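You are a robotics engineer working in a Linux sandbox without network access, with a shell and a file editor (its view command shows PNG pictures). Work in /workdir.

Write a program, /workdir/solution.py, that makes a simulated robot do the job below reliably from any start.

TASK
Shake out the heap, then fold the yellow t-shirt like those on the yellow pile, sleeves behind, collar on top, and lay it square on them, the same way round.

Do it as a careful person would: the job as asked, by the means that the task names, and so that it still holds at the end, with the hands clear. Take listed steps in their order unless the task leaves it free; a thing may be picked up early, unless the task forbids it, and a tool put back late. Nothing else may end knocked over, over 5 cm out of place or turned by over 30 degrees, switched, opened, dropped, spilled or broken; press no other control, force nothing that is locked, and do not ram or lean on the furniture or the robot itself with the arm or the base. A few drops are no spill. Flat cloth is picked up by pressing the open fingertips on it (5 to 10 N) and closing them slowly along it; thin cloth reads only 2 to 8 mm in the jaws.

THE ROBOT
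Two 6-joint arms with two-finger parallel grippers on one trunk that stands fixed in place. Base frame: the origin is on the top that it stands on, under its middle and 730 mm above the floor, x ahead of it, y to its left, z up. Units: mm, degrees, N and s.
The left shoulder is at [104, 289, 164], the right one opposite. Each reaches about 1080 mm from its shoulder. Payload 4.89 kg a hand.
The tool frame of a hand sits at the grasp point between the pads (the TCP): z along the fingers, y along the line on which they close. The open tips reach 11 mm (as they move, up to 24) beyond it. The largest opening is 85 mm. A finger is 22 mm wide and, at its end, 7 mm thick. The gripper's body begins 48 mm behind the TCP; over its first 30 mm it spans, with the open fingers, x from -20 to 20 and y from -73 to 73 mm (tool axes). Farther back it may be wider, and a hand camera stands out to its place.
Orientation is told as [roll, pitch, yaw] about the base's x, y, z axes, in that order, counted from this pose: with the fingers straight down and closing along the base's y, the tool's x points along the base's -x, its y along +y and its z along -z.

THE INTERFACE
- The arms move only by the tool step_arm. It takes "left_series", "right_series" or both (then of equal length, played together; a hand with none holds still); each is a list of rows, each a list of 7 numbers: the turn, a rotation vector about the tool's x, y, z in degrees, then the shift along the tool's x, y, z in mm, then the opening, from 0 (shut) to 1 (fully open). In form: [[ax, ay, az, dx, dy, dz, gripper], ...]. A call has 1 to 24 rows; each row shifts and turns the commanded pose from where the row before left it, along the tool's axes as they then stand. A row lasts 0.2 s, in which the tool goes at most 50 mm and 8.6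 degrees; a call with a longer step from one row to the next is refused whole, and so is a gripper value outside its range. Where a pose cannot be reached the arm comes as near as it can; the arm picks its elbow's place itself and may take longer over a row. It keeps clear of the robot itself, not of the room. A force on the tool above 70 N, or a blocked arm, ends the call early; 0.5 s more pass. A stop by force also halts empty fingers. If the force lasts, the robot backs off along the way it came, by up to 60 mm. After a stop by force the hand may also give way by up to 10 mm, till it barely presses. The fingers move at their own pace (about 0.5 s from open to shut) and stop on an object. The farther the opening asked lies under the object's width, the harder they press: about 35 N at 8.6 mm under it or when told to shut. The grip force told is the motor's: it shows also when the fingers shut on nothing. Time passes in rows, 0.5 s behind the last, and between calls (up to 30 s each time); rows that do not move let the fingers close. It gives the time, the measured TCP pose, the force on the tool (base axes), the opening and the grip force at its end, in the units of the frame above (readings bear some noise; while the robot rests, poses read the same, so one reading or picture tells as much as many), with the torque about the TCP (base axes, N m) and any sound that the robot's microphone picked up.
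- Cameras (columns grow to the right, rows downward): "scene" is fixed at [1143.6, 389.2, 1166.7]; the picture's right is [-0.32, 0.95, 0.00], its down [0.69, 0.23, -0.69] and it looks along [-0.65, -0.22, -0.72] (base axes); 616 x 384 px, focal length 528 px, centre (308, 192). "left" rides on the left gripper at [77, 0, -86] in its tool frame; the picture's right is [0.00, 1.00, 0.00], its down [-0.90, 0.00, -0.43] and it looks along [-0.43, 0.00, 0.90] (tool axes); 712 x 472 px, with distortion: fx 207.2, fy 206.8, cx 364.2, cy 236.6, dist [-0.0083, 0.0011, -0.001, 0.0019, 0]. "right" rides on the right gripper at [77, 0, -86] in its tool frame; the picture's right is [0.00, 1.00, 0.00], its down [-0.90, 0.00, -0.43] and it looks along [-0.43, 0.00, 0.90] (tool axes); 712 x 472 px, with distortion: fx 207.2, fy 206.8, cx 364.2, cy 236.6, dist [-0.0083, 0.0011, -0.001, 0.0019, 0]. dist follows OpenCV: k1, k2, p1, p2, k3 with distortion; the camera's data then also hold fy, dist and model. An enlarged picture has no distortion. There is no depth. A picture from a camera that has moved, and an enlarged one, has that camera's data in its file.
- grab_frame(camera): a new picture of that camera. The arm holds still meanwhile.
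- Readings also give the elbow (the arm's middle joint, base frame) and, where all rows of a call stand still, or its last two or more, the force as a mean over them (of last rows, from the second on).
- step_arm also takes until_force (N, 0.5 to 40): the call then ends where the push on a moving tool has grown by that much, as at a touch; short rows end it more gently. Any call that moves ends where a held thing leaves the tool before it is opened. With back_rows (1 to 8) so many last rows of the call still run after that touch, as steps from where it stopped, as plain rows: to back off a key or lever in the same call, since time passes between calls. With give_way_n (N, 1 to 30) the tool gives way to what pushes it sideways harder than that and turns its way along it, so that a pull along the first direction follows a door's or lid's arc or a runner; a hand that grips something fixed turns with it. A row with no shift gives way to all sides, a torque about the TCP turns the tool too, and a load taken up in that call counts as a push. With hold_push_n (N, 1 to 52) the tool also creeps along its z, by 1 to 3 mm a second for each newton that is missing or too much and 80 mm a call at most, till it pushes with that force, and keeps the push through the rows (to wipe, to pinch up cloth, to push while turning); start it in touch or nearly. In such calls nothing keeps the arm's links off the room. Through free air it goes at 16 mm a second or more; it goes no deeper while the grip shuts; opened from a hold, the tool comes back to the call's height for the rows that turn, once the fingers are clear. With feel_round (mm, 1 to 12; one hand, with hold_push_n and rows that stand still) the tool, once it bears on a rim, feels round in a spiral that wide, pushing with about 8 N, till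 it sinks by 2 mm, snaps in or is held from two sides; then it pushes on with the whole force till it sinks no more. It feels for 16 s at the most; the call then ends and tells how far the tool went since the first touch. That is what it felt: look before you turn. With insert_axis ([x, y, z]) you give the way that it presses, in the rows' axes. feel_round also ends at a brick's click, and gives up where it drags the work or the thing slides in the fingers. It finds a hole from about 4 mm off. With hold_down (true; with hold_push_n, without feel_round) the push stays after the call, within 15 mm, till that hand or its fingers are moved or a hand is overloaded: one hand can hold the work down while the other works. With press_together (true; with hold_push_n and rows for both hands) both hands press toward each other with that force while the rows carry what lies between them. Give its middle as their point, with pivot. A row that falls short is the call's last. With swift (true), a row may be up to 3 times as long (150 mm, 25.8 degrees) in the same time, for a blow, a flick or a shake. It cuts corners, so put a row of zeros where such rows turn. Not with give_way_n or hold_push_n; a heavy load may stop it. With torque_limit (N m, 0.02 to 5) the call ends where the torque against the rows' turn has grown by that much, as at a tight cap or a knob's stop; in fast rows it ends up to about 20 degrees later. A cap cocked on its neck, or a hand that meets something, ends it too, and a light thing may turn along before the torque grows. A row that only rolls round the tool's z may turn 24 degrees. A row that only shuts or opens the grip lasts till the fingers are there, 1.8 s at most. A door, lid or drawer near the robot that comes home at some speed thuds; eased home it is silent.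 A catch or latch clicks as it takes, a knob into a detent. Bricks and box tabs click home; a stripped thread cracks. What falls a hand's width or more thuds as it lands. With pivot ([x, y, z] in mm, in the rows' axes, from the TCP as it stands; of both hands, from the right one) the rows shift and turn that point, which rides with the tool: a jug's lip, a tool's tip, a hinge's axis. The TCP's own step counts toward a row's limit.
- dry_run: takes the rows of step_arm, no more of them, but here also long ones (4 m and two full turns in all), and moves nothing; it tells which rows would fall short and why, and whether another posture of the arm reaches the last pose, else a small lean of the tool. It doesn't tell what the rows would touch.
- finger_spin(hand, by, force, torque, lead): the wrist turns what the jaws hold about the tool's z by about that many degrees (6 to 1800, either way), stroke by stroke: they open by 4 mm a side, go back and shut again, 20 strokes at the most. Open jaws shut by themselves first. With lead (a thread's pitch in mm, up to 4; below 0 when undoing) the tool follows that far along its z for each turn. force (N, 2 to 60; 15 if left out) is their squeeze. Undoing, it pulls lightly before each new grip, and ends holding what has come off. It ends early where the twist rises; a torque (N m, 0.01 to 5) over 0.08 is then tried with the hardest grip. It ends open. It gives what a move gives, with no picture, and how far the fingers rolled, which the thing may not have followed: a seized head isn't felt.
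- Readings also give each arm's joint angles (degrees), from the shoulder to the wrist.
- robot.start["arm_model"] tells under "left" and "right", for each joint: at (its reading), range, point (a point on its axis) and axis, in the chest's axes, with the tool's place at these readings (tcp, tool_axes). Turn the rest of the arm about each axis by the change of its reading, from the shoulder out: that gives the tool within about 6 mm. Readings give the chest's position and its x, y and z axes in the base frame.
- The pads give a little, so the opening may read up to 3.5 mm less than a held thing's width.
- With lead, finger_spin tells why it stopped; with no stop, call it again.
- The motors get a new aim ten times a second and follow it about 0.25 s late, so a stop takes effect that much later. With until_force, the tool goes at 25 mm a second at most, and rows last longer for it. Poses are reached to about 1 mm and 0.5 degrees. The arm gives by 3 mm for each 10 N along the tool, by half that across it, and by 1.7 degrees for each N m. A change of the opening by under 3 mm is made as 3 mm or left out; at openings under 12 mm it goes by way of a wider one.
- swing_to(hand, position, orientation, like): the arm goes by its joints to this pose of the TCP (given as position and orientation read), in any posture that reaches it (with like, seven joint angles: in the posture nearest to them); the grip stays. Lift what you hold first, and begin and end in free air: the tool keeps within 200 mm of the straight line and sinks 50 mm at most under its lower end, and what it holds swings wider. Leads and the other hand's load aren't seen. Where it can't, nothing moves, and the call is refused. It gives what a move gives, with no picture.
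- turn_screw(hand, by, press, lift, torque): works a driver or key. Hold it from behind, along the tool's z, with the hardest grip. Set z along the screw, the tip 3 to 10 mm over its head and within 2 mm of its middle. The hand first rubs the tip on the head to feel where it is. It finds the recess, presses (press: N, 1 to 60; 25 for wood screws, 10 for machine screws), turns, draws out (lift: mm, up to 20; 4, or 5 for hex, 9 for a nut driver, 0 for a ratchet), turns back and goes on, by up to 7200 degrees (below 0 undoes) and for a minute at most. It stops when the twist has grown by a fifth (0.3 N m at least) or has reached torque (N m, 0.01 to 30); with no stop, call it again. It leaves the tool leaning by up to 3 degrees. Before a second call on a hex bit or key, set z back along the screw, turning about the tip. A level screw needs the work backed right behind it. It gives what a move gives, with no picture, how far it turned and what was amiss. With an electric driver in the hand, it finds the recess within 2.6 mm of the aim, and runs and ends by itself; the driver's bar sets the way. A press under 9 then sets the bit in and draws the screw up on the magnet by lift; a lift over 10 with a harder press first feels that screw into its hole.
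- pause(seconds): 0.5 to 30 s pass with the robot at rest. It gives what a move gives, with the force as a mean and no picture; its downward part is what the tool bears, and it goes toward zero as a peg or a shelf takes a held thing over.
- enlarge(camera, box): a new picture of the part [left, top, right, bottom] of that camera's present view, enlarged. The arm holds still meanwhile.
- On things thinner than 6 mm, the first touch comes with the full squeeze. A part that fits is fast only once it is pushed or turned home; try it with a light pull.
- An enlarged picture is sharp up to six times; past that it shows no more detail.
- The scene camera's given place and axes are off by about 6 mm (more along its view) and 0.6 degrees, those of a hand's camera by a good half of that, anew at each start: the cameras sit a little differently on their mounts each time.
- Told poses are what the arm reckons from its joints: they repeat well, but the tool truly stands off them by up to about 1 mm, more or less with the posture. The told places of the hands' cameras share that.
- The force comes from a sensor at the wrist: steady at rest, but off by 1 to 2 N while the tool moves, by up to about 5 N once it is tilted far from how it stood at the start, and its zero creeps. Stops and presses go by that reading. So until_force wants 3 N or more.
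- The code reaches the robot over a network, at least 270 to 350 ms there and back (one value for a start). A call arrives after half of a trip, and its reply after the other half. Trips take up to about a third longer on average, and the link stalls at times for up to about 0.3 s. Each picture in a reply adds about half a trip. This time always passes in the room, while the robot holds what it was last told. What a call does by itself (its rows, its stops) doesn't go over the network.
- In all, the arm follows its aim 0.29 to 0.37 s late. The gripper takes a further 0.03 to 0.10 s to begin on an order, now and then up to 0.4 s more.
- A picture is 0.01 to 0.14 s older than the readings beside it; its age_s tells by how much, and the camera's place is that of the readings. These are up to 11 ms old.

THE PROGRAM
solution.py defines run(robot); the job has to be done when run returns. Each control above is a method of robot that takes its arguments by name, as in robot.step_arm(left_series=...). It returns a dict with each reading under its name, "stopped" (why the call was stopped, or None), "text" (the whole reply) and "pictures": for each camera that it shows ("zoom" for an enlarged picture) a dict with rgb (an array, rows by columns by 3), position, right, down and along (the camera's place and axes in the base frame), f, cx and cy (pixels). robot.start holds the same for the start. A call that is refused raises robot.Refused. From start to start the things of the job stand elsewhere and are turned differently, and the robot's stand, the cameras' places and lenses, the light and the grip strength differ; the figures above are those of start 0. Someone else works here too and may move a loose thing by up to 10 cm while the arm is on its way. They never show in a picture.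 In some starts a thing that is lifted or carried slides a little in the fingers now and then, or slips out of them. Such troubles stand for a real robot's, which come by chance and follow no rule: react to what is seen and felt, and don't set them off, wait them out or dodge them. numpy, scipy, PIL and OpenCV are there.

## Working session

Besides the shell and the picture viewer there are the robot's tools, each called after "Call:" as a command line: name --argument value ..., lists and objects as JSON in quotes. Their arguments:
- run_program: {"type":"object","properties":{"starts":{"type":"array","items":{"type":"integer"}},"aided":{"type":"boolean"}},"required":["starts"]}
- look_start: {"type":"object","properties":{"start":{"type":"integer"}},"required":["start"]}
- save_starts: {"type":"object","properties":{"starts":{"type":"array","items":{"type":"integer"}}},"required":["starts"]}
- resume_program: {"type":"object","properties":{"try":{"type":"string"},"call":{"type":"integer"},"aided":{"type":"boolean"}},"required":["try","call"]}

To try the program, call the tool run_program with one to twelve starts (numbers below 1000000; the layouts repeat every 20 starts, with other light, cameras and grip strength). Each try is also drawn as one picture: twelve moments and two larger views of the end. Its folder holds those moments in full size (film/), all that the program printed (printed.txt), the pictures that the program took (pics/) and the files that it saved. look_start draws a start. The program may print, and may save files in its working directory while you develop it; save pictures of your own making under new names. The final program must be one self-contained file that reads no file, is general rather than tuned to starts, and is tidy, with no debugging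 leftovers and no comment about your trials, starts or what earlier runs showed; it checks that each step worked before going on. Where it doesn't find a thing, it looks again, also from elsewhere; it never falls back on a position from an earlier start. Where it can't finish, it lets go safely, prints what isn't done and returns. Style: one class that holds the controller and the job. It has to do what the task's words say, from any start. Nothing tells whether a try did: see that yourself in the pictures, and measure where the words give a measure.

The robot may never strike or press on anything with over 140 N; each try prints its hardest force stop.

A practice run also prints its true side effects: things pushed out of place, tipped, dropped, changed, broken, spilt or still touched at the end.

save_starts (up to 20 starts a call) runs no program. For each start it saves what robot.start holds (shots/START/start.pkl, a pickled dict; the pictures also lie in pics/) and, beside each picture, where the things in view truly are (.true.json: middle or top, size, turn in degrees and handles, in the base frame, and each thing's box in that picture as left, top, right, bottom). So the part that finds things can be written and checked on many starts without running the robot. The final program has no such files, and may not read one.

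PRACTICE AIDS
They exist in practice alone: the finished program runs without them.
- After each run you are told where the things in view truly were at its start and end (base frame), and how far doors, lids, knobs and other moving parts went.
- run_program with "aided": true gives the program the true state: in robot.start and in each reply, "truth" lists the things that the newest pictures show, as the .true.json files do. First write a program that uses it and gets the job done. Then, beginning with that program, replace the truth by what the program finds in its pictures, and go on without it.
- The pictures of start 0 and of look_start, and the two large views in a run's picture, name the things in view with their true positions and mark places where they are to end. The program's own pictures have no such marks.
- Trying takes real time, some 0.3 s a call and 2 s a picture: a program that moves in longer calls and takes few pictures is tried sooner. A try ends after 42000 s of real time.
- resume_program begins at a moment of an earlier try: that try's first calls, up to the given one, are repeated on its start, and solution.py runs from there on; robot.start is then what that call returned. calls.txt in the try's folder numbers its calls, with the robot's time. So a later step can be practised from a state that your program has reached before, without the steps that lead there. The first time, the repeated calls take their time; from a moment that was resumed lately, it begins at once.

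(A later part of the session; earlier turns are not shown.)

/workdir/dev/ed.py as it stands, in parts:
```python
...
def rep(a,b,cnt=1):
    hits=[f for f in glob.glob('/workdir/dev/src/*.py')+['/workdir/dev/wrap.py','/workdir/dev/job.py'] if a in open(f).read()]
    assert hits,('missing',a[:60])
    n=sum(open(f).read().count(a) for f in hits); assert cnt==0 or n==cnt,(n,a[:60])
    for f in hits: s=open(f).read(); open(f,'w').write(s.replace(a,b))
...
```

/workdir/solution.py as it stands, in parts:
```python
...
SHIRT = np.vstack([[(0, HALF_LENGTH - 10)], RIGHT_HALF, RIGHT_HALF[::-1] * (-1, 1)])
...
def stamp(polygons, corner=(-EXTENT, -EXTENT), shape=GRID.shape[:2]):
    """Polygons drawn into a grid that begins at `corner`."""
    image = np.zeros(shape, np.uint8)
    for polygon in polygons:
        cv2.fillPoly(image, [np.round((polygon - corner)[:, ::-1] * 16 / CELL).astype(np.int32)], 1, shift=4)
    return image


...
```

```bash
cd /workdir; cat dev/src/6_fold.py dev/wrap.py dev/job.py dev/build.sh dev/ed.py dev/views.py dev/mont.py dev/cam.py
```

```text
    # ---- folding

    def side_edges(self, seen, polygons, middle, turn, side):
        """For each hand the edge to pinch on one side (+1 or -1) of the flat shirt, with its place in the pattern."""
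        outward = placed((side, 0.0), np.zeros(2), turn)
        choices = {
            self.hem_hand: ((HALF_WIDTH, -HALF_LENGTH), [(HALF_WIDTH - 30, up - HALF_LENGTH) for up in range(26, 130, 10)]),
            self.top_hand: ((245, HALF_LENGTH - 140), [(218 - 8 * k, HALF_LENGTH - 132 - 2 * k) for k in range(7)]),
        }
        edges, spots, amiss = {}, {}, 0.0
        for hand, (feature, points) in choices.items():
            shift, wrong = self.local_shift(seen, polygons, placed(np.multiply(feature, (side, 1)), middle, turn))
            points = np.array(points, float) * (side, 1)
            point = max(points, key=lambda p: min(self.on_table(placed(p, middle + shift, turn) + (PINCH_GAP + 4) * outward), 6.0))
            edges[hand], spots[hand] = (placed(point, middle + shift, turn), outward), np.abs(point[0]) * np.array([1, 0]) + (0, point[1])
            amiss = max(amiss, wrong + np.linalg.norm(shift) / 400)
        return edges, spots, amiss

    def fold_near_side(self):
        """Turns the shirt over till it lies face down, then lays it in its place with the near side folded in."""
        for _ in range(4):
            seen, views = self.look(HANDS)
            _, middle, turn, amiss = self.match(seen, [[SHIRT]], self.turn + np.arange(-45.0, 70.0, 9.0) * SIDE[self.top_hand])
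            if amiss > 0.3 or (seen > 0).sum() < 0.55 * stamp([SHIRT]).sum():
                raise Setback("the shirt does not lie open")
            disc = np.linalg.norm(GRID - placed(PRINT_AT, middle, turn), axis=-1) < 70
            face_up = (self.print_mask(views, seen > 0) & disc).sum() * CELL ** 2 > 2500
            edges, spots, flaw = self.side_edges(seen, [placed(SHIRT, middle, turn)], middle, turn, -SIDE[self.top_hand])
            final = not face_up and flaw < 0.2
            square = SIDE[self.top_hand] * 90.0
            route = self.near_fold_route(spots) if final else {h: [(150.0, SIDE[self.top_hand] * (v + 45), 450.0)] for h, (_, v) in spots.items()}
            spin = wrap((self.turn if final else square) - turn)
            if not self.pinch(edges, [{h: (np.array(route[h][i]), spin) for h in HANDS} for i in range(len(route["left"]))]):
                self.move({h: [shifted(self.pose[h], up=3, gap=PINCH_GAP), shifted(self.pose[h], up=80, gap=PINCH_GAP), self.look_pose(h, (300.0, SIDE[h] * 190.0))] for h in HANDS})
                continue
            lift = {h: [self.pose[h][:3] + 50 * UP, route[h][0] if final else (330.0, route[h][0][1], 455.0 + u - 140)] for h, (u, _) in spots.items()}
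            self.move({h: self.carried(h, lift[h], spin) for h in HANDS}, 100.0)
            if final:
                self.move({h: self.carried(h, route[h][1:4]) for h in HANDS}, 70.0)
                self.move({h: self.carried(h, route[h][4:]) for h in HANDS}, 40.0)
                return self.finish_fold({h: heading(self.turn - square) for h in HANDS})
            self.lay_outward([route[h][0][1] for h in HANDS], 400.0, [spots[h][0] - 140 for h in HANDS])
            self.drop_far_side()
        raise Setback("the shirt would not lie flat and face down")

    def fold_line(self, along):
        """How far from the shirt's middle line the sides are folded; a little less at the hem, which lies hidden."""
        return self.pile[2][0] / 2 - np.interp(along, [-HALF_LENGTH, HALF_LENGTH], [self.taper, -self.taper / 3]) - 2.0

    def near_fold_route(self, spots):
        """The fingertips' way from the hanging shirt to the folded near side."""
        outward, routes = heading(self.turn - SIDE[self.top_hand] * 90.0), {}
        for hand, (u, v) in spots.items():
            flat, extra, flap = self.middle - u * outward + v * heading(self.turn), u - 140.0, u - self.fold_line(v)
            taut = 45.0 + 0.4 * extra
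            way = [(480 + extra, 440 + extra), (400 + extra, 340 + extra), (150 + 0.6 * extra, 150 + 0.8 * extra), (0.2 * taut, taut),
                   (0.55 * flap + 5, 18 + 0.6 * flap), (1.1 * flap, 14 + 0.62 * flap), (1.65 * flap - 3, 14 + 0.35 * flap), (2 * flap - 6, 14.0)]
            routes[hand] = [at(flat + out * outward, z) for out, z in way]
        return routes

    def finish_fold(self, onward):
        paths = self.let_go(onward)
        self.move({h: path[:5] for h, path in paths.items()}, 48.0)
        self.move({h: paths.get(h, [self.pose[h]])[-1:] + [self.look_pose(h, (270.0, SIDE[h] * 190.0))] for h in HANDS})

    def fold_far_side(self):
        side = SIDE[self.top_hand]
        for _ in range(3):
            seen, _ = self.look(HANDS)
            widths = np.arange(80.0, 175.0, 8.0)
            shapes = [creased(SHIRT, np.array([-side * width, 0.0]), np.array([-side, 0.0])) for width in widths]
            k, middle, turn, amiss = self.match(seen, shapes, self.turn + np.array([-9.0, 0.0, 9.0]))
            if amiss > 0.15 or widths[k] > 135:
                raise Setback("the near side is not folded in")
            edges, spots, _ = self.side_edges(seen, [placed(layer, middle, turn) for layer in shapes[k]], middle, turn, side)
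            routes = {}
            for hand, (spot, outward) in edges.items():
                u, v = spots[hand]
                flap = (spot - middle) @ outward - self.fold_line(v) + np.clip(widths[k] - self.fold_line(0.0), -10, 10) / 2
                way = [(0.15 * flap, 16 + 0.3 * flap), (0.55 * flap, 16 + 0.6 * flap), (1.1 * flap, 14 + 0.62 * flap), (1.65 * flap - 3, 16 + 0.35 * flap), (2 * flap - 6, 17.0)]
                routes[hand] = [at(spot - back * outward, z) for back, z in way]
            if self.pinch(edges, [{h: (routes[h][-1], 0.0) for h in HANDS}]):
                self.move({h: self.carried(h, routes[h]) for h in HANDS}, 40.0)
                return self.finish_fold({h: -edges[h][1] for h in HANDS})
            self.move({h: [shifted(self.pose[h], up=3, gap=PINCH_GAP), shifted(self.pose[h], up=80, gap=PINCH_GAP), self.look_pose(h, (270.0, SIDE[h] * 190.0))] for h in HANDS})
        raise Setback("the far side could not be pinched")

    def seen_box(self, seen, turn):
        """Middle, lengthwise direction and (width, length) of the folded cloth, whose length lies about along `turn`."""
        middle, angle, size = outline_box(GRID[seen > 0])
        k = max(range(4), key=lambda quarter: heading(angle + 90 * quarter) @ heading(turn))
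        return middle, heading(angle + 90 * k), size if k % 2 else size[::-1]

    def fold_in_half(self):
        seen, _ = self.look(HANDS)
        middle, along, (width, length) = self.seen_box(seen, self.turn)
        if width > self.pile[2][0] + 45 or length < 400:
            raise Setback("the sides are not folded in")
        outward = along if self.collar_over else -along
        spot = self.edge_along(seen, middle + outward * length / 2, outward) - 32.0 * outward
        goal = self.edge_along(seen, middle - outward * length / 2, -outward) + (40.0 if self.collar_over else 32.0) * outward
        span = np.linalg.norm(goal - spot)
        route = [at(spot + (goal - spot) * share, 20 + span * rise) for share, rise in ((0.03, 0.08), (0.2, 0.24), (0.5, 0.32), (0.78, 0.22), (0.95, 0.07), (1.0, 0.0))]
        ends = {h: [self.stance(h, at(p, z), bearing(outward) + 90.0) for p in (spot, goal) for z in (10.0, 110.0)] for h in HANDS}
        hand = max(HANDS, key=lambda h: min(self.leeway({h: pose, OTHER[h]: self.rest_pose(OTHER[h], 115.0)}) for pose in ends[h]))
        self.make_room(hand, ends[hand])
        if not self.pinch({hand: (spot, outward)}, [{hand: (tip, 0.0)} for tip in route[2:]]):
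            raise Setback("the end could not be pinched")
        self.move({hand: self.carried(hand, route)}, 48.0)
        path = self.let_go({hand: -outward})[hand]
        self.move({hand: path}, 48.0)
        self.move(self.to_look([hand]))
        self.move(self.to_look([OTHER[hand]]))

    # ---- onto the pile

    def carry_to_pile(self):
        hand = self.carrier
        seen, _ = self.look(HANDS, 15.0)
        middle, along, (_, length) = self.seen_box(seen, self.turn)
        outward = -along if self.collar_over else along
        spot = self.edge_along(seen, middle + outward * length / 2, outward) - 42.0 * outward
        centre, collar, size = self.pile
        way, hang = heading(collar), length - 42.0
        goal = centre + way * (length / 2 - 42.0)
        spin = wrap(collar - bearing(-along) + SIDE[hand] * 90.0) - SIDE[hand] * 90.0
        route = [at(goal - way * hang * back, PILE_HEIGHT + 16 + hang * rise) for back, rise in ((1.1, 1.2), (1.1, 1.0), (0.7, 0.86), (0.35, 0.58), (0.12, 0.28), (0.0, 0.0))]
        self.make_room(hand, [self.stance(hand, at(spot, z), bearing(outward) + 90.0) for z in (10.0, 110.0)])
        if not self.pinch({hand: (spot, outward)}, [{hand: (tip, spin)} for tip in (route[0], route[-1])], 14.0):
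            raise Setback("the folded shirt could not be pinched")
        self.move({hand: self.carried(hand, [at(spot - outward * hang * back, 20 + hang * rise) for back, rise in ((0.05, 0.25), (0.3, 0.7), (0.7, 1.0), (0.9, 1.5))])}, 48.0)
        over = self.carried(hand, route[:1], spin)[0]
        self.move({hand: self.round_mast(hand, self.pose[hand], shifted(over, up=40))}, 60.0)
        self.move({hand: self.carried(hand, route)}, 40.0)
        self.move({hand: self.let_go({hand: way})[hand]}, 48.0)
        self.move({hand: [self.view_over(hand, centre, 500.0)]})
        return self.folded_shirt(self.plan_view(self.picture(hand), PILE_HEIGHT + 20), centre)


# ---------------- development wrapper
import time, traceback
from PIL import Image
def fmt(x):
    if isinstance(x,np.ndarray): return str(np.round(x).astype(int).tolist()).replace(' ','')
    if isinstance(x,(float,np.floating)): return f'{x:.2f}' if abs(x)<3 else f'{x:.0f}'
    if isinstance(x,(tuple,list)): return '('+','.join(map(fmt,x))+')'
    if isinstance(x,dict): return '{'+' '.join(f'{k[0]}:{fmt(v)}' for k,v in x.items())+'}'
    return str(x)
class Dev(ShirtFolder):
    def __init__(s,robot):
        super().__init__(robot); s.f=open('log.txt','w'); s.t0=time.time(); s.k=0; s.im=None; s.tr=None; s.truth()
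    def say(s,*a): print(*map(fmt,a),file=s.f,flush=True)
    def where(s):
        return next(f'{f.name}' for f in traceback.extract_stack()[::-1] if f.name not in('where','play','move','look','picture','match','pinch','<dictcomp>','<listcomp>','finish_fold'))
    def truth(s):
        for t in s.now.get('truth',[]):
            if t['name']=='yellow band t-shirt':
                c=fmt(np.array(t['own_corners']+[t['neck']]))+f" open {t['lies_open']} top {t['top_z']:.0f}"; s.T=t
                if c[:40]!=s.tr: s.say('    truth',c)
                s.tr=c[:40]
    def picture(s,c):
        p=super().picture(c); s.truth(); return p
    def move(s,paths,pace=140.0):
        m,why,pos=min(((min(d.values()),min(d,key=d.get),p) for p in s.steps(paths,70.,25.) for d in [s.margins(p)]),key=lambda a:a[0])
        if m<6: s.say('   path',s.where(),m,why,pos)
        return super().move(paths,pace)
    def play(s,paths,pace=48.0,**o):
        ok=super().play(paths,pace,**o); n=s.now
        s.say(f"[{time.time()-s.t0:.0f}|{n['t']}]",s.where(),'PINCH' if 'hold_push_n' in o else '','' if ok else 'SHORT '+str(n['stopped'])[:90],*[f"{h[0]}{fmt(s.read_pose(h,0)[:4])} F{np.linalg.norm(n[h+'_contact_force']):.0f} g{n[h+'_finger_gap']}/{n[h+'_finger_force']:.0f}" for h in paths]); return ok
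    def flush(s):
        if s.im is not None: Image.fromarray(s.im).save(f'view{s.k:02d}.png')
    def px(s,P): P=np.asarray(P,float); return np.round(np.stack([(440-P[...,1])/2,(700-P[...,0])/2],-1)).astype(np.int32)
    def look(s,hands,height=3.0):
        seen,views=super().look(hands,height); s.k+=1
        rgb=[cv2.cvtColor(v,cv2.COLOR_HSV2RGB) for v in views]; w=[sum(s.colours(v))*1.+(v[...,2]>0)*0.01 for v in views]
        im=(sum(r*k[...,None] for r,k in zip(rgb,w))/(sum(w)[...,None]+1e-6)*255).clip(0,255).astype(np.uint8)
        s.im=cv2.resize(im[400:205:-1,335:115:-1],None,fx=2,fy=2,interpolation=cv2.INTER_CUBIC); s.say('    view',s.k,s.where())
        cv2.polylines(s.im,[s.px(s.table)],True,(255,255,255)); cv2.putText(s.im,s.where(),(4,385),0,0.5,(255,255,255))
        if hasattr(s,'T'):
            for i,p in enumerate(s.T['own_corners']+[s.T['neck']]): cv2.putText(s.im,'hhssn'[i],tuple(s.px(p[:2])+[-3,4]),0,0.45,(255,0,0))
        s.flush(); return seen,views
    def match(s,seen,shapes,turns,origin=None):
        r=super().match(seen,shapes,turns,origin); s.say('    match',r)
        cv2.polylines(s.im,[s.px(placed(p,r[1],r[2])) for p in shapes[r[0]]],True,(0,255,255)); s.flush(); return r
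    def side_edges(s,*a):
        r=super().side_edges(*a); s.say('    edges',{h:e[0] for h,e in r[0].items()},r[1],r[2]); return r
    def seen_box(s,*a):
        r=super().seen_box(*a); s.say('    box',r[0],bearing(r[1]),r[2]); return r
    def pinch(s,edges,*a):
        for spot,o in edges.values(): cv2.line(s.im,tuple(s.px(spot)),tuple(s.px(spot+o*PINCH_GAP)),(255,0,255),2)
        s.flush(); return super().pinch(edges,*a)
def run(robot):
    s=Dev(robot)
    try: job(s)
    except Setback as e: s.say('STOPPED',e); print('STOPPED',e)
    except Exception: s.say('CRASH',traceback.format_exc()); print(traceback.format_exc())
def job(s):
    n=int(abs(s.now['right_position'][0])+abs(s.now['left_position'][1]))
    s.collar_over=n%2==0; s.taper=(4.,16.)[n//2%2]; s.say('variant',s.collar_over,s.taper)
    s.look_round(); s.say('pile',s.pile,s.carrier,'edges',s.table.sum(1).max(),(s.table[:,0]-s.table[:,1]).max())
    s.choose_layout(); s.say('layout',s.middle,s.turn)
    import os
    if os.environ.get('FLAT'): s.move({h:[s.look_pose(h,(300.,SIDE[h]*190.))] for h in HANDS})
    else: s.open_out()
    s.fold_near_side(); s.fold_far_side(); s.fold_in_half(); s.say('result',s.carry_to_pile())
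cd /workdir; cat dev/src/[1-9]*.py dev/wrap.py dev/job.py > solution.py
import glob
def rep(a,b,cnt=1):
    hits=[f for f in glob.glob('/workdir/dev/src/*.py')+['/workdir/dev/wrap.py','/workdir/dev/job.py'] if a in open(f).read()]
    assert hits,('missing',a[:60])
    n=sum(open(f).read().count(a) for f in hits); assert cnt==0 or n==cnt,(n,a[:60])
    for f in hits: s=open(f).read(); open(f,'w').write(s.replace(a,b))
def method(name,text):
    import re
    for f in glob.glob('/workdir/dev/src/*.py'):
        s=open(f).read(); m=re.search(r'(    @staticmethod\n)?    def '+name+r'\(.*?(?=^    def |^    @|^    # ----|^\S|\Z)',s,re.S|re.M)
        if m: open(f,'w').write(s[:m.start()]+(text.strip('\n')+'\n\n' if text else '')+s[m.end():]); return
    raise Exception(name)
import sys,glob
from PIL import Image,ImageDraw
# views.py size pattern dir... : one row per dir
w=int(sys.argv[1]); rows=[sorted(glob.glob(d+'/'+sys.argv[2])) for d in sys.argv[3:]]; per=1560//w
rows=[r[i:i+per] for r in rows for i in range(0,max(1,len(r)),per)]
a=Image.open([r for r in rows if r][0][0]); h=w*a.height//a.width
im=Image.new('RGB',(w*max(map(len,rows)),h*len(rows)))
for i,r in enumerate(rows):
    for j,f in enumerate(r):
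        a=Image.open(f).convert('RGB').resize((w,h),Image.LANCZOS); ImageDraw.Draw(a).text((2,2),f.split('/')[-2].split('start')[-1]+' '+f.split('/')[-1][:-4]); im.paste(a,(j*w,i*h))
im.save('/workdir/pics/a.png')
import sys,glob,os; sys.path.insert(0,'/workdir/dev')
from cam import *
from PIL import Image, ImageDraw
# usage: mont.py run [patterns...] ; writes pics/a.png
def rundir(a):
    if a=='last': return sorted(glob.glob('/workdir/runs/*'))[-1]
    return sorted(glob.glob(f'/workdir/runs/{a}*'))[-1]
if __name__=='__main__':
    d=rundir(sys.argv[1]); fs=sorted(glob.glob(d+'/pics/*.png'))
    fs=[f for f in fs if not os.path.basename(f).startswith('000')]
    if len(sys.argv)>2 and sys.argv[2]!='all': fs=eval('fs['+sys.argv[2]+']') if ':' in sys.argv[2] else [fs[int(i)] for i in sys.argv[2].split(',')]
    cols=int(sys.argv[3]) if len(sys.argv)>3 else 3
    w=1500//cols; h=w*472//712
    im=Image.new('RGB',(w*cols,h*((len(fs)+cols-1)//cols)))
    for i,f in enumerate(fs):
        a=Image.open(f).convert('RGB'); a.thumbnail((w,h)) if a.width>w or a.height>h else None
        ImageDraw.Draw(a).text((3,3),os.path.basename(f)[:-4],fill=(255,255,255)); im.paste(a,((i%cols)*w,(i//cols)*h))
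    im.save('/workdir/pics/a.png'); print(d,len(fs))
import numpy as np, cv2, json, pickle
def project(pic,P):
    P=np.asarray(P,float); d=P-np.asarray(pic['position'])
    z=d@np.asarray(pic['along']); x=d@np.asarray(pic['right'])/z; y=d@np.asarray(pic['down'])/z
    if 'dist' in pic and pic['dist'] is not None:
        k1,k2,p1,p2,k3=pic['dist']; r=x*x+y*y; g=1+k1*r+k2*r*r+k3*r**3
        x,y=x*g+2*p1*x*y+p2*(r+2*x*x), y*g+p1*(r+2*y*y)+2*p2*x*y
    u=pic['f']*x+pic['cx']; v=pic.get('fy',pic['f'])*y+pic['cy']
    u=np.where(z>1,u,-1e4); v=np.where(z>1,v,-1e4)
    return np.stack([u,v],-1)
def top(pic,x0,x1,y0,y1,s,z=0):
    # image: up = +x, left = +y
    xs=np.arange(x1,x0,-s); ys=np.arange(y1,y0,-s)
    X,Y=np.meshgrid(xs,ys,indexing='ij')
    uv=project(pic,np.stack([X,Y,np.full_like(X,z,dtype=float)],-1)).astype(np.float32)
    return cv2.remap(np.asarray(pic['rgb']),uv[...,0],uv[...,1],cv2.INTER_LINEAR)
def grid(im,x0,x1,y0,y1,s,step=200):
    im=im.copy()
    for x in range(int(np.ceil(x0/step))*step,int(x1)+1,step):
        r=int((x1-x)/s); cv2.line(im,(0,r),(im.shape[1],r),(255,255,255) if x==0 else (140,140,140),1); cv2.putText(im,str(x),(2,r-2),0,0.35,(255,255,0))
    for y in range(int(np.ceil(y0/step))*step,int(y1)+1,step):
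        c=int((y1-y)/s); cv2.line(im,(c,0),(c,im.shape[0]),(255,255,255) if y==0 else (140,140,140),1); cv2.putText(im,str(y),(c+2,10),0,0.35,(255,255,0))
    return im
def load(png):
    from PIL import Image
    p=json.load(open(png[:-4]+'.json')); p['rgb']=np.array(Image.open(png).convert('RGB')); return p
def save(name,im):
    from PIL import Image
    Image.fromarray(im).save(name)
```

```bash
cd /workdir/dev; python3 - <<'E'
from ed import *
rep("if amiss > 0.3 or (seen > 0).sum() < 0.55 * stamp([SHIRT]).sum():","if amiss > 0.45 or (seen > 0).sum() < 0.45 * stamp([SHIRT]).sum():")
rep("if amiss > 0.15 or widths[k] > 135:","if amiss > 0.3 or widths[k] > 150:")
rep("if width > self.pile[2][0] + 45 or length < 400:","if width > self.pile[2][0] + 90 or length < 380:")
E
sh build.sh; python3 -c "import ast;ast.parse(open('/workdir/solution.py').read())"; nproc
```

```text
2
```

Call:
run_program --starts '[0,1,2,3,4,5]' --aided true

```text
start 0: the program ran to its end; ended at 67 s after 33 calls; force stops 0; side effects: wj tee is still touched; picture: runs/011_start0/film.png
truly, at the start (base frame, mm): yellow band t-shirt middle [338.0, 51.0, 35.0], its own corners (two of the hem, then the upper outer ends) [[266.0, 15.0, 2.0], [323.0, 68.0, 1.0], [402.0, -27.0, 1.0], [250.0, 84.0, 3.0]], the middle of its top edge [445.0, 51.0, 2.0], 17% lying open
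truly, at the end (base frame, mm): yellow band t-shirt middle [459.0, -7.0, -18.0], its own corners (two of the hem, then the upper outer ends) [[296.0, -80.0, 2.0], [503.0, -237.0, 37.0], [302.0, -15.0, 5.0], [427.0, 167.0, -136.0]], the middle of its top edge [443.0, 119.0, -83.0], 41% lying open
STOPPED the sleeve could not be pinched

start 1: the program ran to its end; ended at 82 s after 39 calls; force stops 0; side effects: wj tee on the floor; picture: runs/011_start1/film.png
truly, at the start (base frame, mm): yellow band t-shirt middle [352.0, 51.0, 35.0], its own corners (two of the hem, then the upper outer ends) [[293.0, -4.0, 2.0], [332.0, 63.0, 1.0], [434.0, -5.0, 1.0], [257.0, 57.0, 3.0]], the middle of its top edge [453.0, 82.0, 2.0], 17% lying open
truly, at the end (base frame, mm): yellow band t-shirt middle [574.0, 108.0, -704.0], its own corners (two of the hem, then the upper outer ends) [[561.0, 234.0, -715.0], [600.0, 249.0, -728.0], [499.0, 198.0, -729.0], [541.0, 4.0, -729.0]], the middle of its top edge [527.0, 77.0, -728.0], 23% lying open
STOPPED the shirt is not in view

start 2: the program ran to its end; ended at 97 s after 46 calls; force stops 0; side effects: none; picture: runs/011_start2/film.png
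truly, at the start (base frame, mm): yellow band t-shirt middle [348.0, 211.0, 35.0], its own corners (two of the hem, then the upper outer ends) [[291.0, 154.0, 2.0], [329.0, 223.0, 1.0], [432.0, 156.0, 1.0], [254.0, 215.0, 3.0]], the middle of its top edge [449.0, 244.0, 2.0], 17% lying open
truly, at the end (base frame, mm): yellow band t-shirt middle [494.0, 66.0, 14.0], its own corners (two of the hem, then the upper outer ends) [[445.0, 65.0, 30.0], [565.0, -143.0, -70.0], [402.0, 119.0, 59.0], [421.0, 188.0, 1.0]], the middle of its top edge [519.0, 223.0, 24.0], 32% lying open
STOPPED the shirt does not lie open

start 3: the program ran to its end; ended at 107 s after 47 calls; force stops 1, the hardest at 86 N; side effects: wj tee is still touched; picture: runs/011_start3/film.png
truly, at the start (base frame, mm): yellow band t-shirt middle [386.0, 165.0, 35.0], its own corners (two of the hem, then the upper outer ends) [[318.0, 121.0, 2.0], [369.0, 181.0, 1.0], [457.0, 94.0, 1.0], [294.0, 189.0, 3.0]], the middle of its top edge [492.0, 176.0, 2.0], 17% lying open
truly, at the end (base frame, mm): yellow band t-shirt middle [364.0, 127.0, 271.0], its own corners (two of the hem, then the upper outer ends) [[352.0, 136.0, 35.0], [382.0, 175.0, 214.0], [302.0, 149.0, 449.0], [405.0, 52.0, 57.0]], the middle of its top edge [387.0, 190.0, 263.0], 12% lying open
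STOPPED the cloth slipped out of the fingers

start 4: the program ran to its end; ended at 82 s after 39 calls; force stops 0; side effects: wj tee on the floor; picture: runs/011_start4/film.png
truly, at the start (base frame, mm): yellow band t-shirt middle [248.0, 34.0, 35.0], its own corners (two of the hem, then the upper outer ends) [[197.0, -28.0, 2.0], [227.0, 44.0, 1.0], [337.0, -12.0, 1.0], [153.0, 28.0, 3.0]], the middle of its top edge [345.0, 77.0, 2.0], 17% lying open
truly, at the end (base frame, mm): yellow band t-shirt middle [717.0, -44.0, -703.0], its own corners (two of the hem, then the upper outer ends) [[764.0, -36.0, -707.0], [715.0, 43.0, -728.0], [755.0, -90.0, -724.0], [685.0, -69.0, -729.0]], the middle of its top edge [679.0, -103.0, -718.0], 17% lying open
STOPPED the shirt is not in view

start 5: the program ran to its end; ended at 118 s after 57 calls; force stops 0; side effects: none; picture: runs/011_start5/film.png
truly, at the start (base frame, mm): yellow band t-shirt middle [279.0, 225.0, 35.0], its own corners (two of the hem, then the upper outer ends) [[232.0, 159.0, 2.0], [257.0, 233.0, 1.0], [371.0, 186.0, 1.0], [185.0, 213.0, 3.0]], the middle of its top edge [373.0, 275.0, 2.0], 17% lying open
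truly, at the end (base frame, mm): yellow band t-shirt middle [439.0, -7.0, -13.0], its own corners (two of the hem, then the upper outer ends) [[502.0, -147.0, -43.0], [446.0, -156.0, -143.0], [205.0, -72.0, 4.0], [526.0, 231.0, 5.0]], the middle of its top edge [323.0, 152.0, 2.0], 61% lying open
STOPPED the shirt would not lie flat and face down
```

```bash
cd /workdir; for i in 0 1 2; do echo == $i; cut -c1-200 runs/011_start$i/log.txt; done; python3 dev/views.py 260 'view*.png' runs/011_start{0,1,2,3,4,5}
```

```text
== 0
    truth [[266,15,2],[323,68,1],[402,-27,1],[250,84,3],[445,51,2]] open 0.17 top 128
variant True 4
[3|1.6] look_round   l[509,230,485,0] F1 g85.3/0 r[509,-230,485,0] F1 g85.3/0
[14|5.6] look_round   l[-144,210,485,-85] F1 g85.3/0 r[-145,-210,484,85] F1 g85.3/0
[24|8.4] measure_pile   r[-487,-242,384,120] F0 g85.3/0
[30|10.5] look_round   r[-145,-211,484,85] F1 g85.3/0
[33|12.7] look_round   l[509,230,485,0] F1 g85.3/0 r[509,-230,484,0] F0 g85.3/0
pile ([-456,-297],-44,[203,225]) right edges 560 676
layout [217,23] 80
[37|14.9] shake_heap   l[370,190,475,0] F1 g85.3/0 r[370,-190,475,0] F1 g85.3/0
    view 1 shake_heap
[44|17.8] make_room   l[430,420,330,-10] F2 g85.3/0
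[101|22.0] shake_heap   r[329,60,78,45] F1 g6.9/19
[168|24.8] shake_heap   r[299,84,516,45] F1 g6.4/20
[242|27.8] shake_heap   r[280,-190,45,45] F1 g6.4/19
[303|30.9] shake_heap   r[430,-419,330,10] F1 g85.3/0 l[358,58,315,-10] F1 g85.3/0
    truth [[305,-82,2],[231,-71,28],[322,14,1],[227,-72,1],[374,-19,12]] open 0.23 top 66
    view 2 pinch_trailing_end
[327|33.9] pinch_trailing_end   l[230,17,6,14] F1 g50.4/0
[402|36.6] pinch_trailing_end PINCH  l[237,-8,4,14] F7 g4.3/29
[489|40.0] find_hem_corner   l[299,-68,618,14] F3 g4.1/28
[560|43.3] find_hem_corner   l[298,271,232,14] F1 g4.1/27 r[358,-158,314,10] F2 g85.3/0
    truth [[270,85,2],[292,-105,2],[379,65,3],[254,280,162],[364,277,110]] open 0.36 top 260
    view 3 pinch_trailing_end
[628|46.1] pinch_trailing_end   r[285,-93,4,-2] F1 g50.4/0
[688|49.0] pinch_trailing_end PINCH  r[287,-68,2,-2] F8 g4.3/33
[730|50.9] spread   l[370,171,397,14] F0 g4.1/27 r[370,-170,396,-2] F1 g4.3/35
[808|55.1] spread  SHORT stopped in row 2 (right hand): the force on the tool changed by as much as was asked; the  l[369,243,398,14] F3 g4.1/27 r[370,-242,397,-2] F2 g4.3/35
[862|58.3] lay_outward   l[505,235,40,14] F2 g4.1/26 r[501,-236,39,-2] F1 g4.3/35
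[910|60.8] pinch_sleeve   l[370,61,385,0] F0 g85.3/0
    truth [[296,-80,2],[503,-237,37],[302,-15,5],[434,175,-135],[447,123,-84]] open 0.41 top 68
    view 4 pinch_sleeve
    match (3,[514,-278],76,0.07)
[964|63.9] pinch_sleeve   l[497,149,5,-8] F1 g50.0/0
[1011|66.7] pinch_sleeve PINCH  l[494,125,0,-8] F1 g0.0/28
STOPPED the sleeve could not be pinched
== 1
    truth [[293,-4,2],[332,63,1],[434,-5,1],[257,57,3],[453,82,2]] open 0.17 top 128
variant False 16
[3|2.2] look_round   l[509,230,485,0] F1 g85.2/0 r[509,-229,485,0] F1 g85.2/0
[16|6.3] look_round   l[-143,210,485,-85] F1 g85.2/0 r[-144,-210,486,85] F0 g85.2/0
[25|9.1] measure_pile   r[-480,-244,385,120] F0 g85.2/0
[32|11.6] look_round   r[-144,-211,485,85] F0 g85.2/0
[36|14.7] look_round   l[509,230,484,0] F0 g85.2/0 r[509,-230,485,0] F1 g85.2/0
pile ([-456,-296],-45,[199,223]) right edges 564 664
layout [217,23] 80
[39|16.2] shake_heap   l[368,190,474,0] F1 g85.2/0 r[368,-190,475,0] F0 g85.2/0
    view 1 shake_heap
[46|19.9] make_room   l[431,419,330,-10] F1 g85.2/0
[86|23.5] shake_heap   r[336,53,78,45] F0 g6.0/19
[148|26.3] shake_heap   r[298,85,516,45] F2 g6.0/19
[245|30.2] shake_heap   r[280,-190,45,45] F1 g6.0/19
[302|33.5] shake_heap   r[430,-419,330,10] F0 g85.2/0 l[358,58,315,-10] F1 g85.2/0
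    truth [[327,-60,2],[245,-57,36],[367,8,1],[258,-62,1],[364,-19,15]] open 0.23 top 59
    view 2 pinch_trailing_end
[327|36.4] pinch_trailing_end   l[219,12,6,18] F0 g50.4/0
[402|39.2] pinch_trailing_end PINCH  l[227,-11,5,18] F8 g4.5/26
[484|42.6] find_hem_corner   l[300,-72,617,18] F6 g4.5/27
[554|45.9] find_hem_corner   l[298,269,232,18] F1 g4.5/27 r[358,-158,315,10] F1 g85.2/0
    truth [[271,91,2],[281,-104,2],[376,56,1],[284,295,154],[382,279,119]] open 0.38 top 259
    view 3 pinch_trailing_end
[618|48.8] pinch_trailing_end   r[285,-100,5,-1] F0 g50.4/0
[680|51.6] pinch_trailing_end PINCH  r[286,-75,3,-1] F9 g3.6/26
[726|53.8] spread   l[369,172,398,18] F1 g4.5/27 r[370,-173,396,-1] F1 g3.6/27
[806|58.4] spread  SHORT stopped in row 2 (right hand): the force on the tool changed by as much as was asked; the  l[369,253,398,18] F3 g4.5/26 r[370,-253,396,-1] F2 g3.6/26
[867|61.6] lay_outward   l[503,245,39,18] F1 g4.5/27 r[504,-245,40,-1] F2 g3.6/27
[914|64.2] pinch_sleeve   l[369,61,386,0] F0 g85.2/0
    truth [[335,-71,12],[507,-246,39],[313,-13,2],[448,169,-148],[441,129,-93]] open 0.38 top 61
    view 4 pinch_sleeve
    match (4,[535,-289],76,0.09)
[966|67.4] pinch_sleeve   l[358,52,5,55] F1 g50.1/0
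[1023|70.2] pinch_sleeve PINCH  l[378,37,4,55] F9 g3.3/19
[1069|72.4] spread   l[370,148,477,55] F1 g3.3/19 r[369,-151,480,-1] F1 g3.6/26
[1103|74.9] spread  SHORT stopped in row 1 (right hand): the force on the tool changed by as much as was asked; the  l[370,177,478,55] F3 g3.3/19 r[370,-179,480,-1] F2 g3.6/27
[1165|78.6] lay_outward   l[540,196,40,55] F1 g3.3/20 r[539,-145,40,-1] F1 g3.6/27
[1204|81.1] drop_far_side   l[370,190,475,0] F1 g85.2/0 r[370,-190,475,0] F1 g85.2/0
    truth [[561,234,-715],[600,249,-728],[499,198,-729],[541,4,-729],[527,77,-728]] open 0.23 top -637
STOPPED the shirt is not in view
== 2
    truth [[291,154,2],[329,223,1],[432,156,1],[254,215,3],[449,244,2]] open 0.17 top 128
variant True 16
[3|1.7] look_round   l[509,230,485,0] F1 g85.2/0 r[509,-230,485,0] F0 g85.2/0
[14|5.0] look_round   l[-144,212,484,-85] F1 g85.2/0 r[-144,-212,485,85] F0 g85.2/0
[25|8.5] measure_pile   r[-365,-122,386,120] F0 g85.2/0
[31|11.4] look_round   r[-144,-211,485,85] F0 g85.2/0
[35|13.6] look_round   l[508,230,485,0] F1 g85.2/0 r[509,-230,484,0] F1 g85.2/0
pile ([-336,-177],-41,[201,226]) right edges 776 672
layout [262,13] 75
[38|15.9] shake_heap   l[369,190,475,0] F1 g85.2/0 r[370,-190,475,0] F1 g85.2/0
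    view 1 shake_heap
[46|18.7] make_room   l[430,420,330,-10] F1 g85.2/0
[103|23.4] shake_heap   r[332,212,78,45] F1 g5.3/30
[170|26.3] shake_heap   r[300,84,516,45] F1 g5.3/31
[245|29.3] shake_heap   r[280,-190,45,45] F1 g5.3/31
[304|32.5] shake_heap   r[429,-419,329,10] F0 g85.2/0 l[358,58,314,-10] F0 g85.2/0
    truth [[299,-34,2],[243,-57,30],[338,24,1],[252,-63,1],[344,4,15]] open 0.23 top 59
    view 2 pinch_trailing_end
[333|35.3] pinch_trailing_end   l[221,14,5,18] F2 g50.3/0
[418|38.2] pinch_trailing_end PINCH  l[229,-10,5,18] F7 g4.4/22
[500|41.6] find_hem_corner   l[299,-70,618,18] F1 g4.4/21
[566|45.0] find_hem_corner   l[298,270,233,18] F1 g4.4/21 r[359,-158,315,10] F1 g85.2/0
    truth [[295,83,2],[313,-94,2],[381,88,1],[277,303,154],[371,280,138]] open 0.33 top 264
    view 3 pinch_trailing_end
[623|47.8] pinch_trailing_end   r[316,-85,5,13] F1 g50.3/0
[681|50.8] pinch_trailing_end PINCH  r[311,-60,3,13] F9 g5.3/30
[721|52.8] spread   l[369,166,398,18] F1 g4.4/21 r[370,-167,396,13] F1 g5.3/31
[796|57.1] spread  SHORT stopped in row 2 (right hand): the force on the tool changed by as much as was asked; the  l[368,242,398,18] F2 g4.4/21 r[371,-243,397,13] F2 g5.3/31
[862|60.3] lay_outward   l[503,234,40,18] F1 g4.4/21 r[503,-235,40,13] F1 g5.3/31
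[909|62.7] pinch_sleeve   l[370,61,384,0] F1 g85.2/0
    truth [[311,-111,2],[501,-237,48],[298,-19,2],[439,242,1],[470,204,2]] open 0.5 top 62
    view 4 pinch_sleeve
    match (3,[512,-273],80,0.12)
[967|65.9] pinch_sleeve   l[471,152,5,-5] F1 g50.3/1
[1036|68.7] pinch_sleeve PINCH  l[471,128,5,-5] F8 g7.7/11
[1094|70.8] spread   l[369,230,397,-5] F13 g7.1/10 r[369,-232,400,13] F14 g5.3/30
[1123|72.2] spread  SHORT stopped in row 1 (left hand): the force on the tool changed by as much as was asked; the c l[369,231,398,-5] F9 g6.5/8 r[369,-232,401,13] F9 g5.3/31
[1181|75.4] lay_outward   l[505,232,40,-5] F9 g3.6/31 r[505,-229,41,13] F9 g5.3/31
[1222|77.8] pinch_sleeve   l[371,64,380,0] F0 g84.8/0
    truth [[330,-50,14],[502,-234,47],[334,-42,1],[465,207,7],[384,128,3]] open 0.4 top 62
    view 5 pinch_sleeve
    match (4,[535,-277],76,0.19)
[1271|81.0] pinch_sleeve   l[364,73,2,55] F3 g50.0/0
[1338|84.5] pinch_sleeve PINCH  l[384,59,4,55] F9 g3.2/11
[1373|86.7] spread   l[372,151,476,55] F1 g3.2/10 r[371,-152,477,13] F0 g4.8/31
[1419|89.9] spread  SHORT stopped in row 2 (left hand): the force on the tool changed by as much as was asked; the c l[371,199,476,55] F2 g3.2/10 r[372,-200,478,13] F2 g5.3/31
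[1478|93.5] lay_outward   l[539,217,40,56] F1 g3.2/10 r[540,-166,41,13] F1 g4.8/31
[1515|96.0] drop_far_side   l[370,191,475,0] F1 g85.2/0 r[370,-191,475,0] F1 g85.2/0
    truth [[445,65,30],[566,-144,-70],[402,119,59],[421,188,1],[519,223,24]] open 0.32 top 66
    truth [[445,65,30],[565,-143,-70],[402,119,59],[421,188,1],[519,223,24]] open 0.32 top 66
    view 6 fold_near_side
    match (0,[619,79],102,0.27)
STOPPED the shirt does not lie open
```

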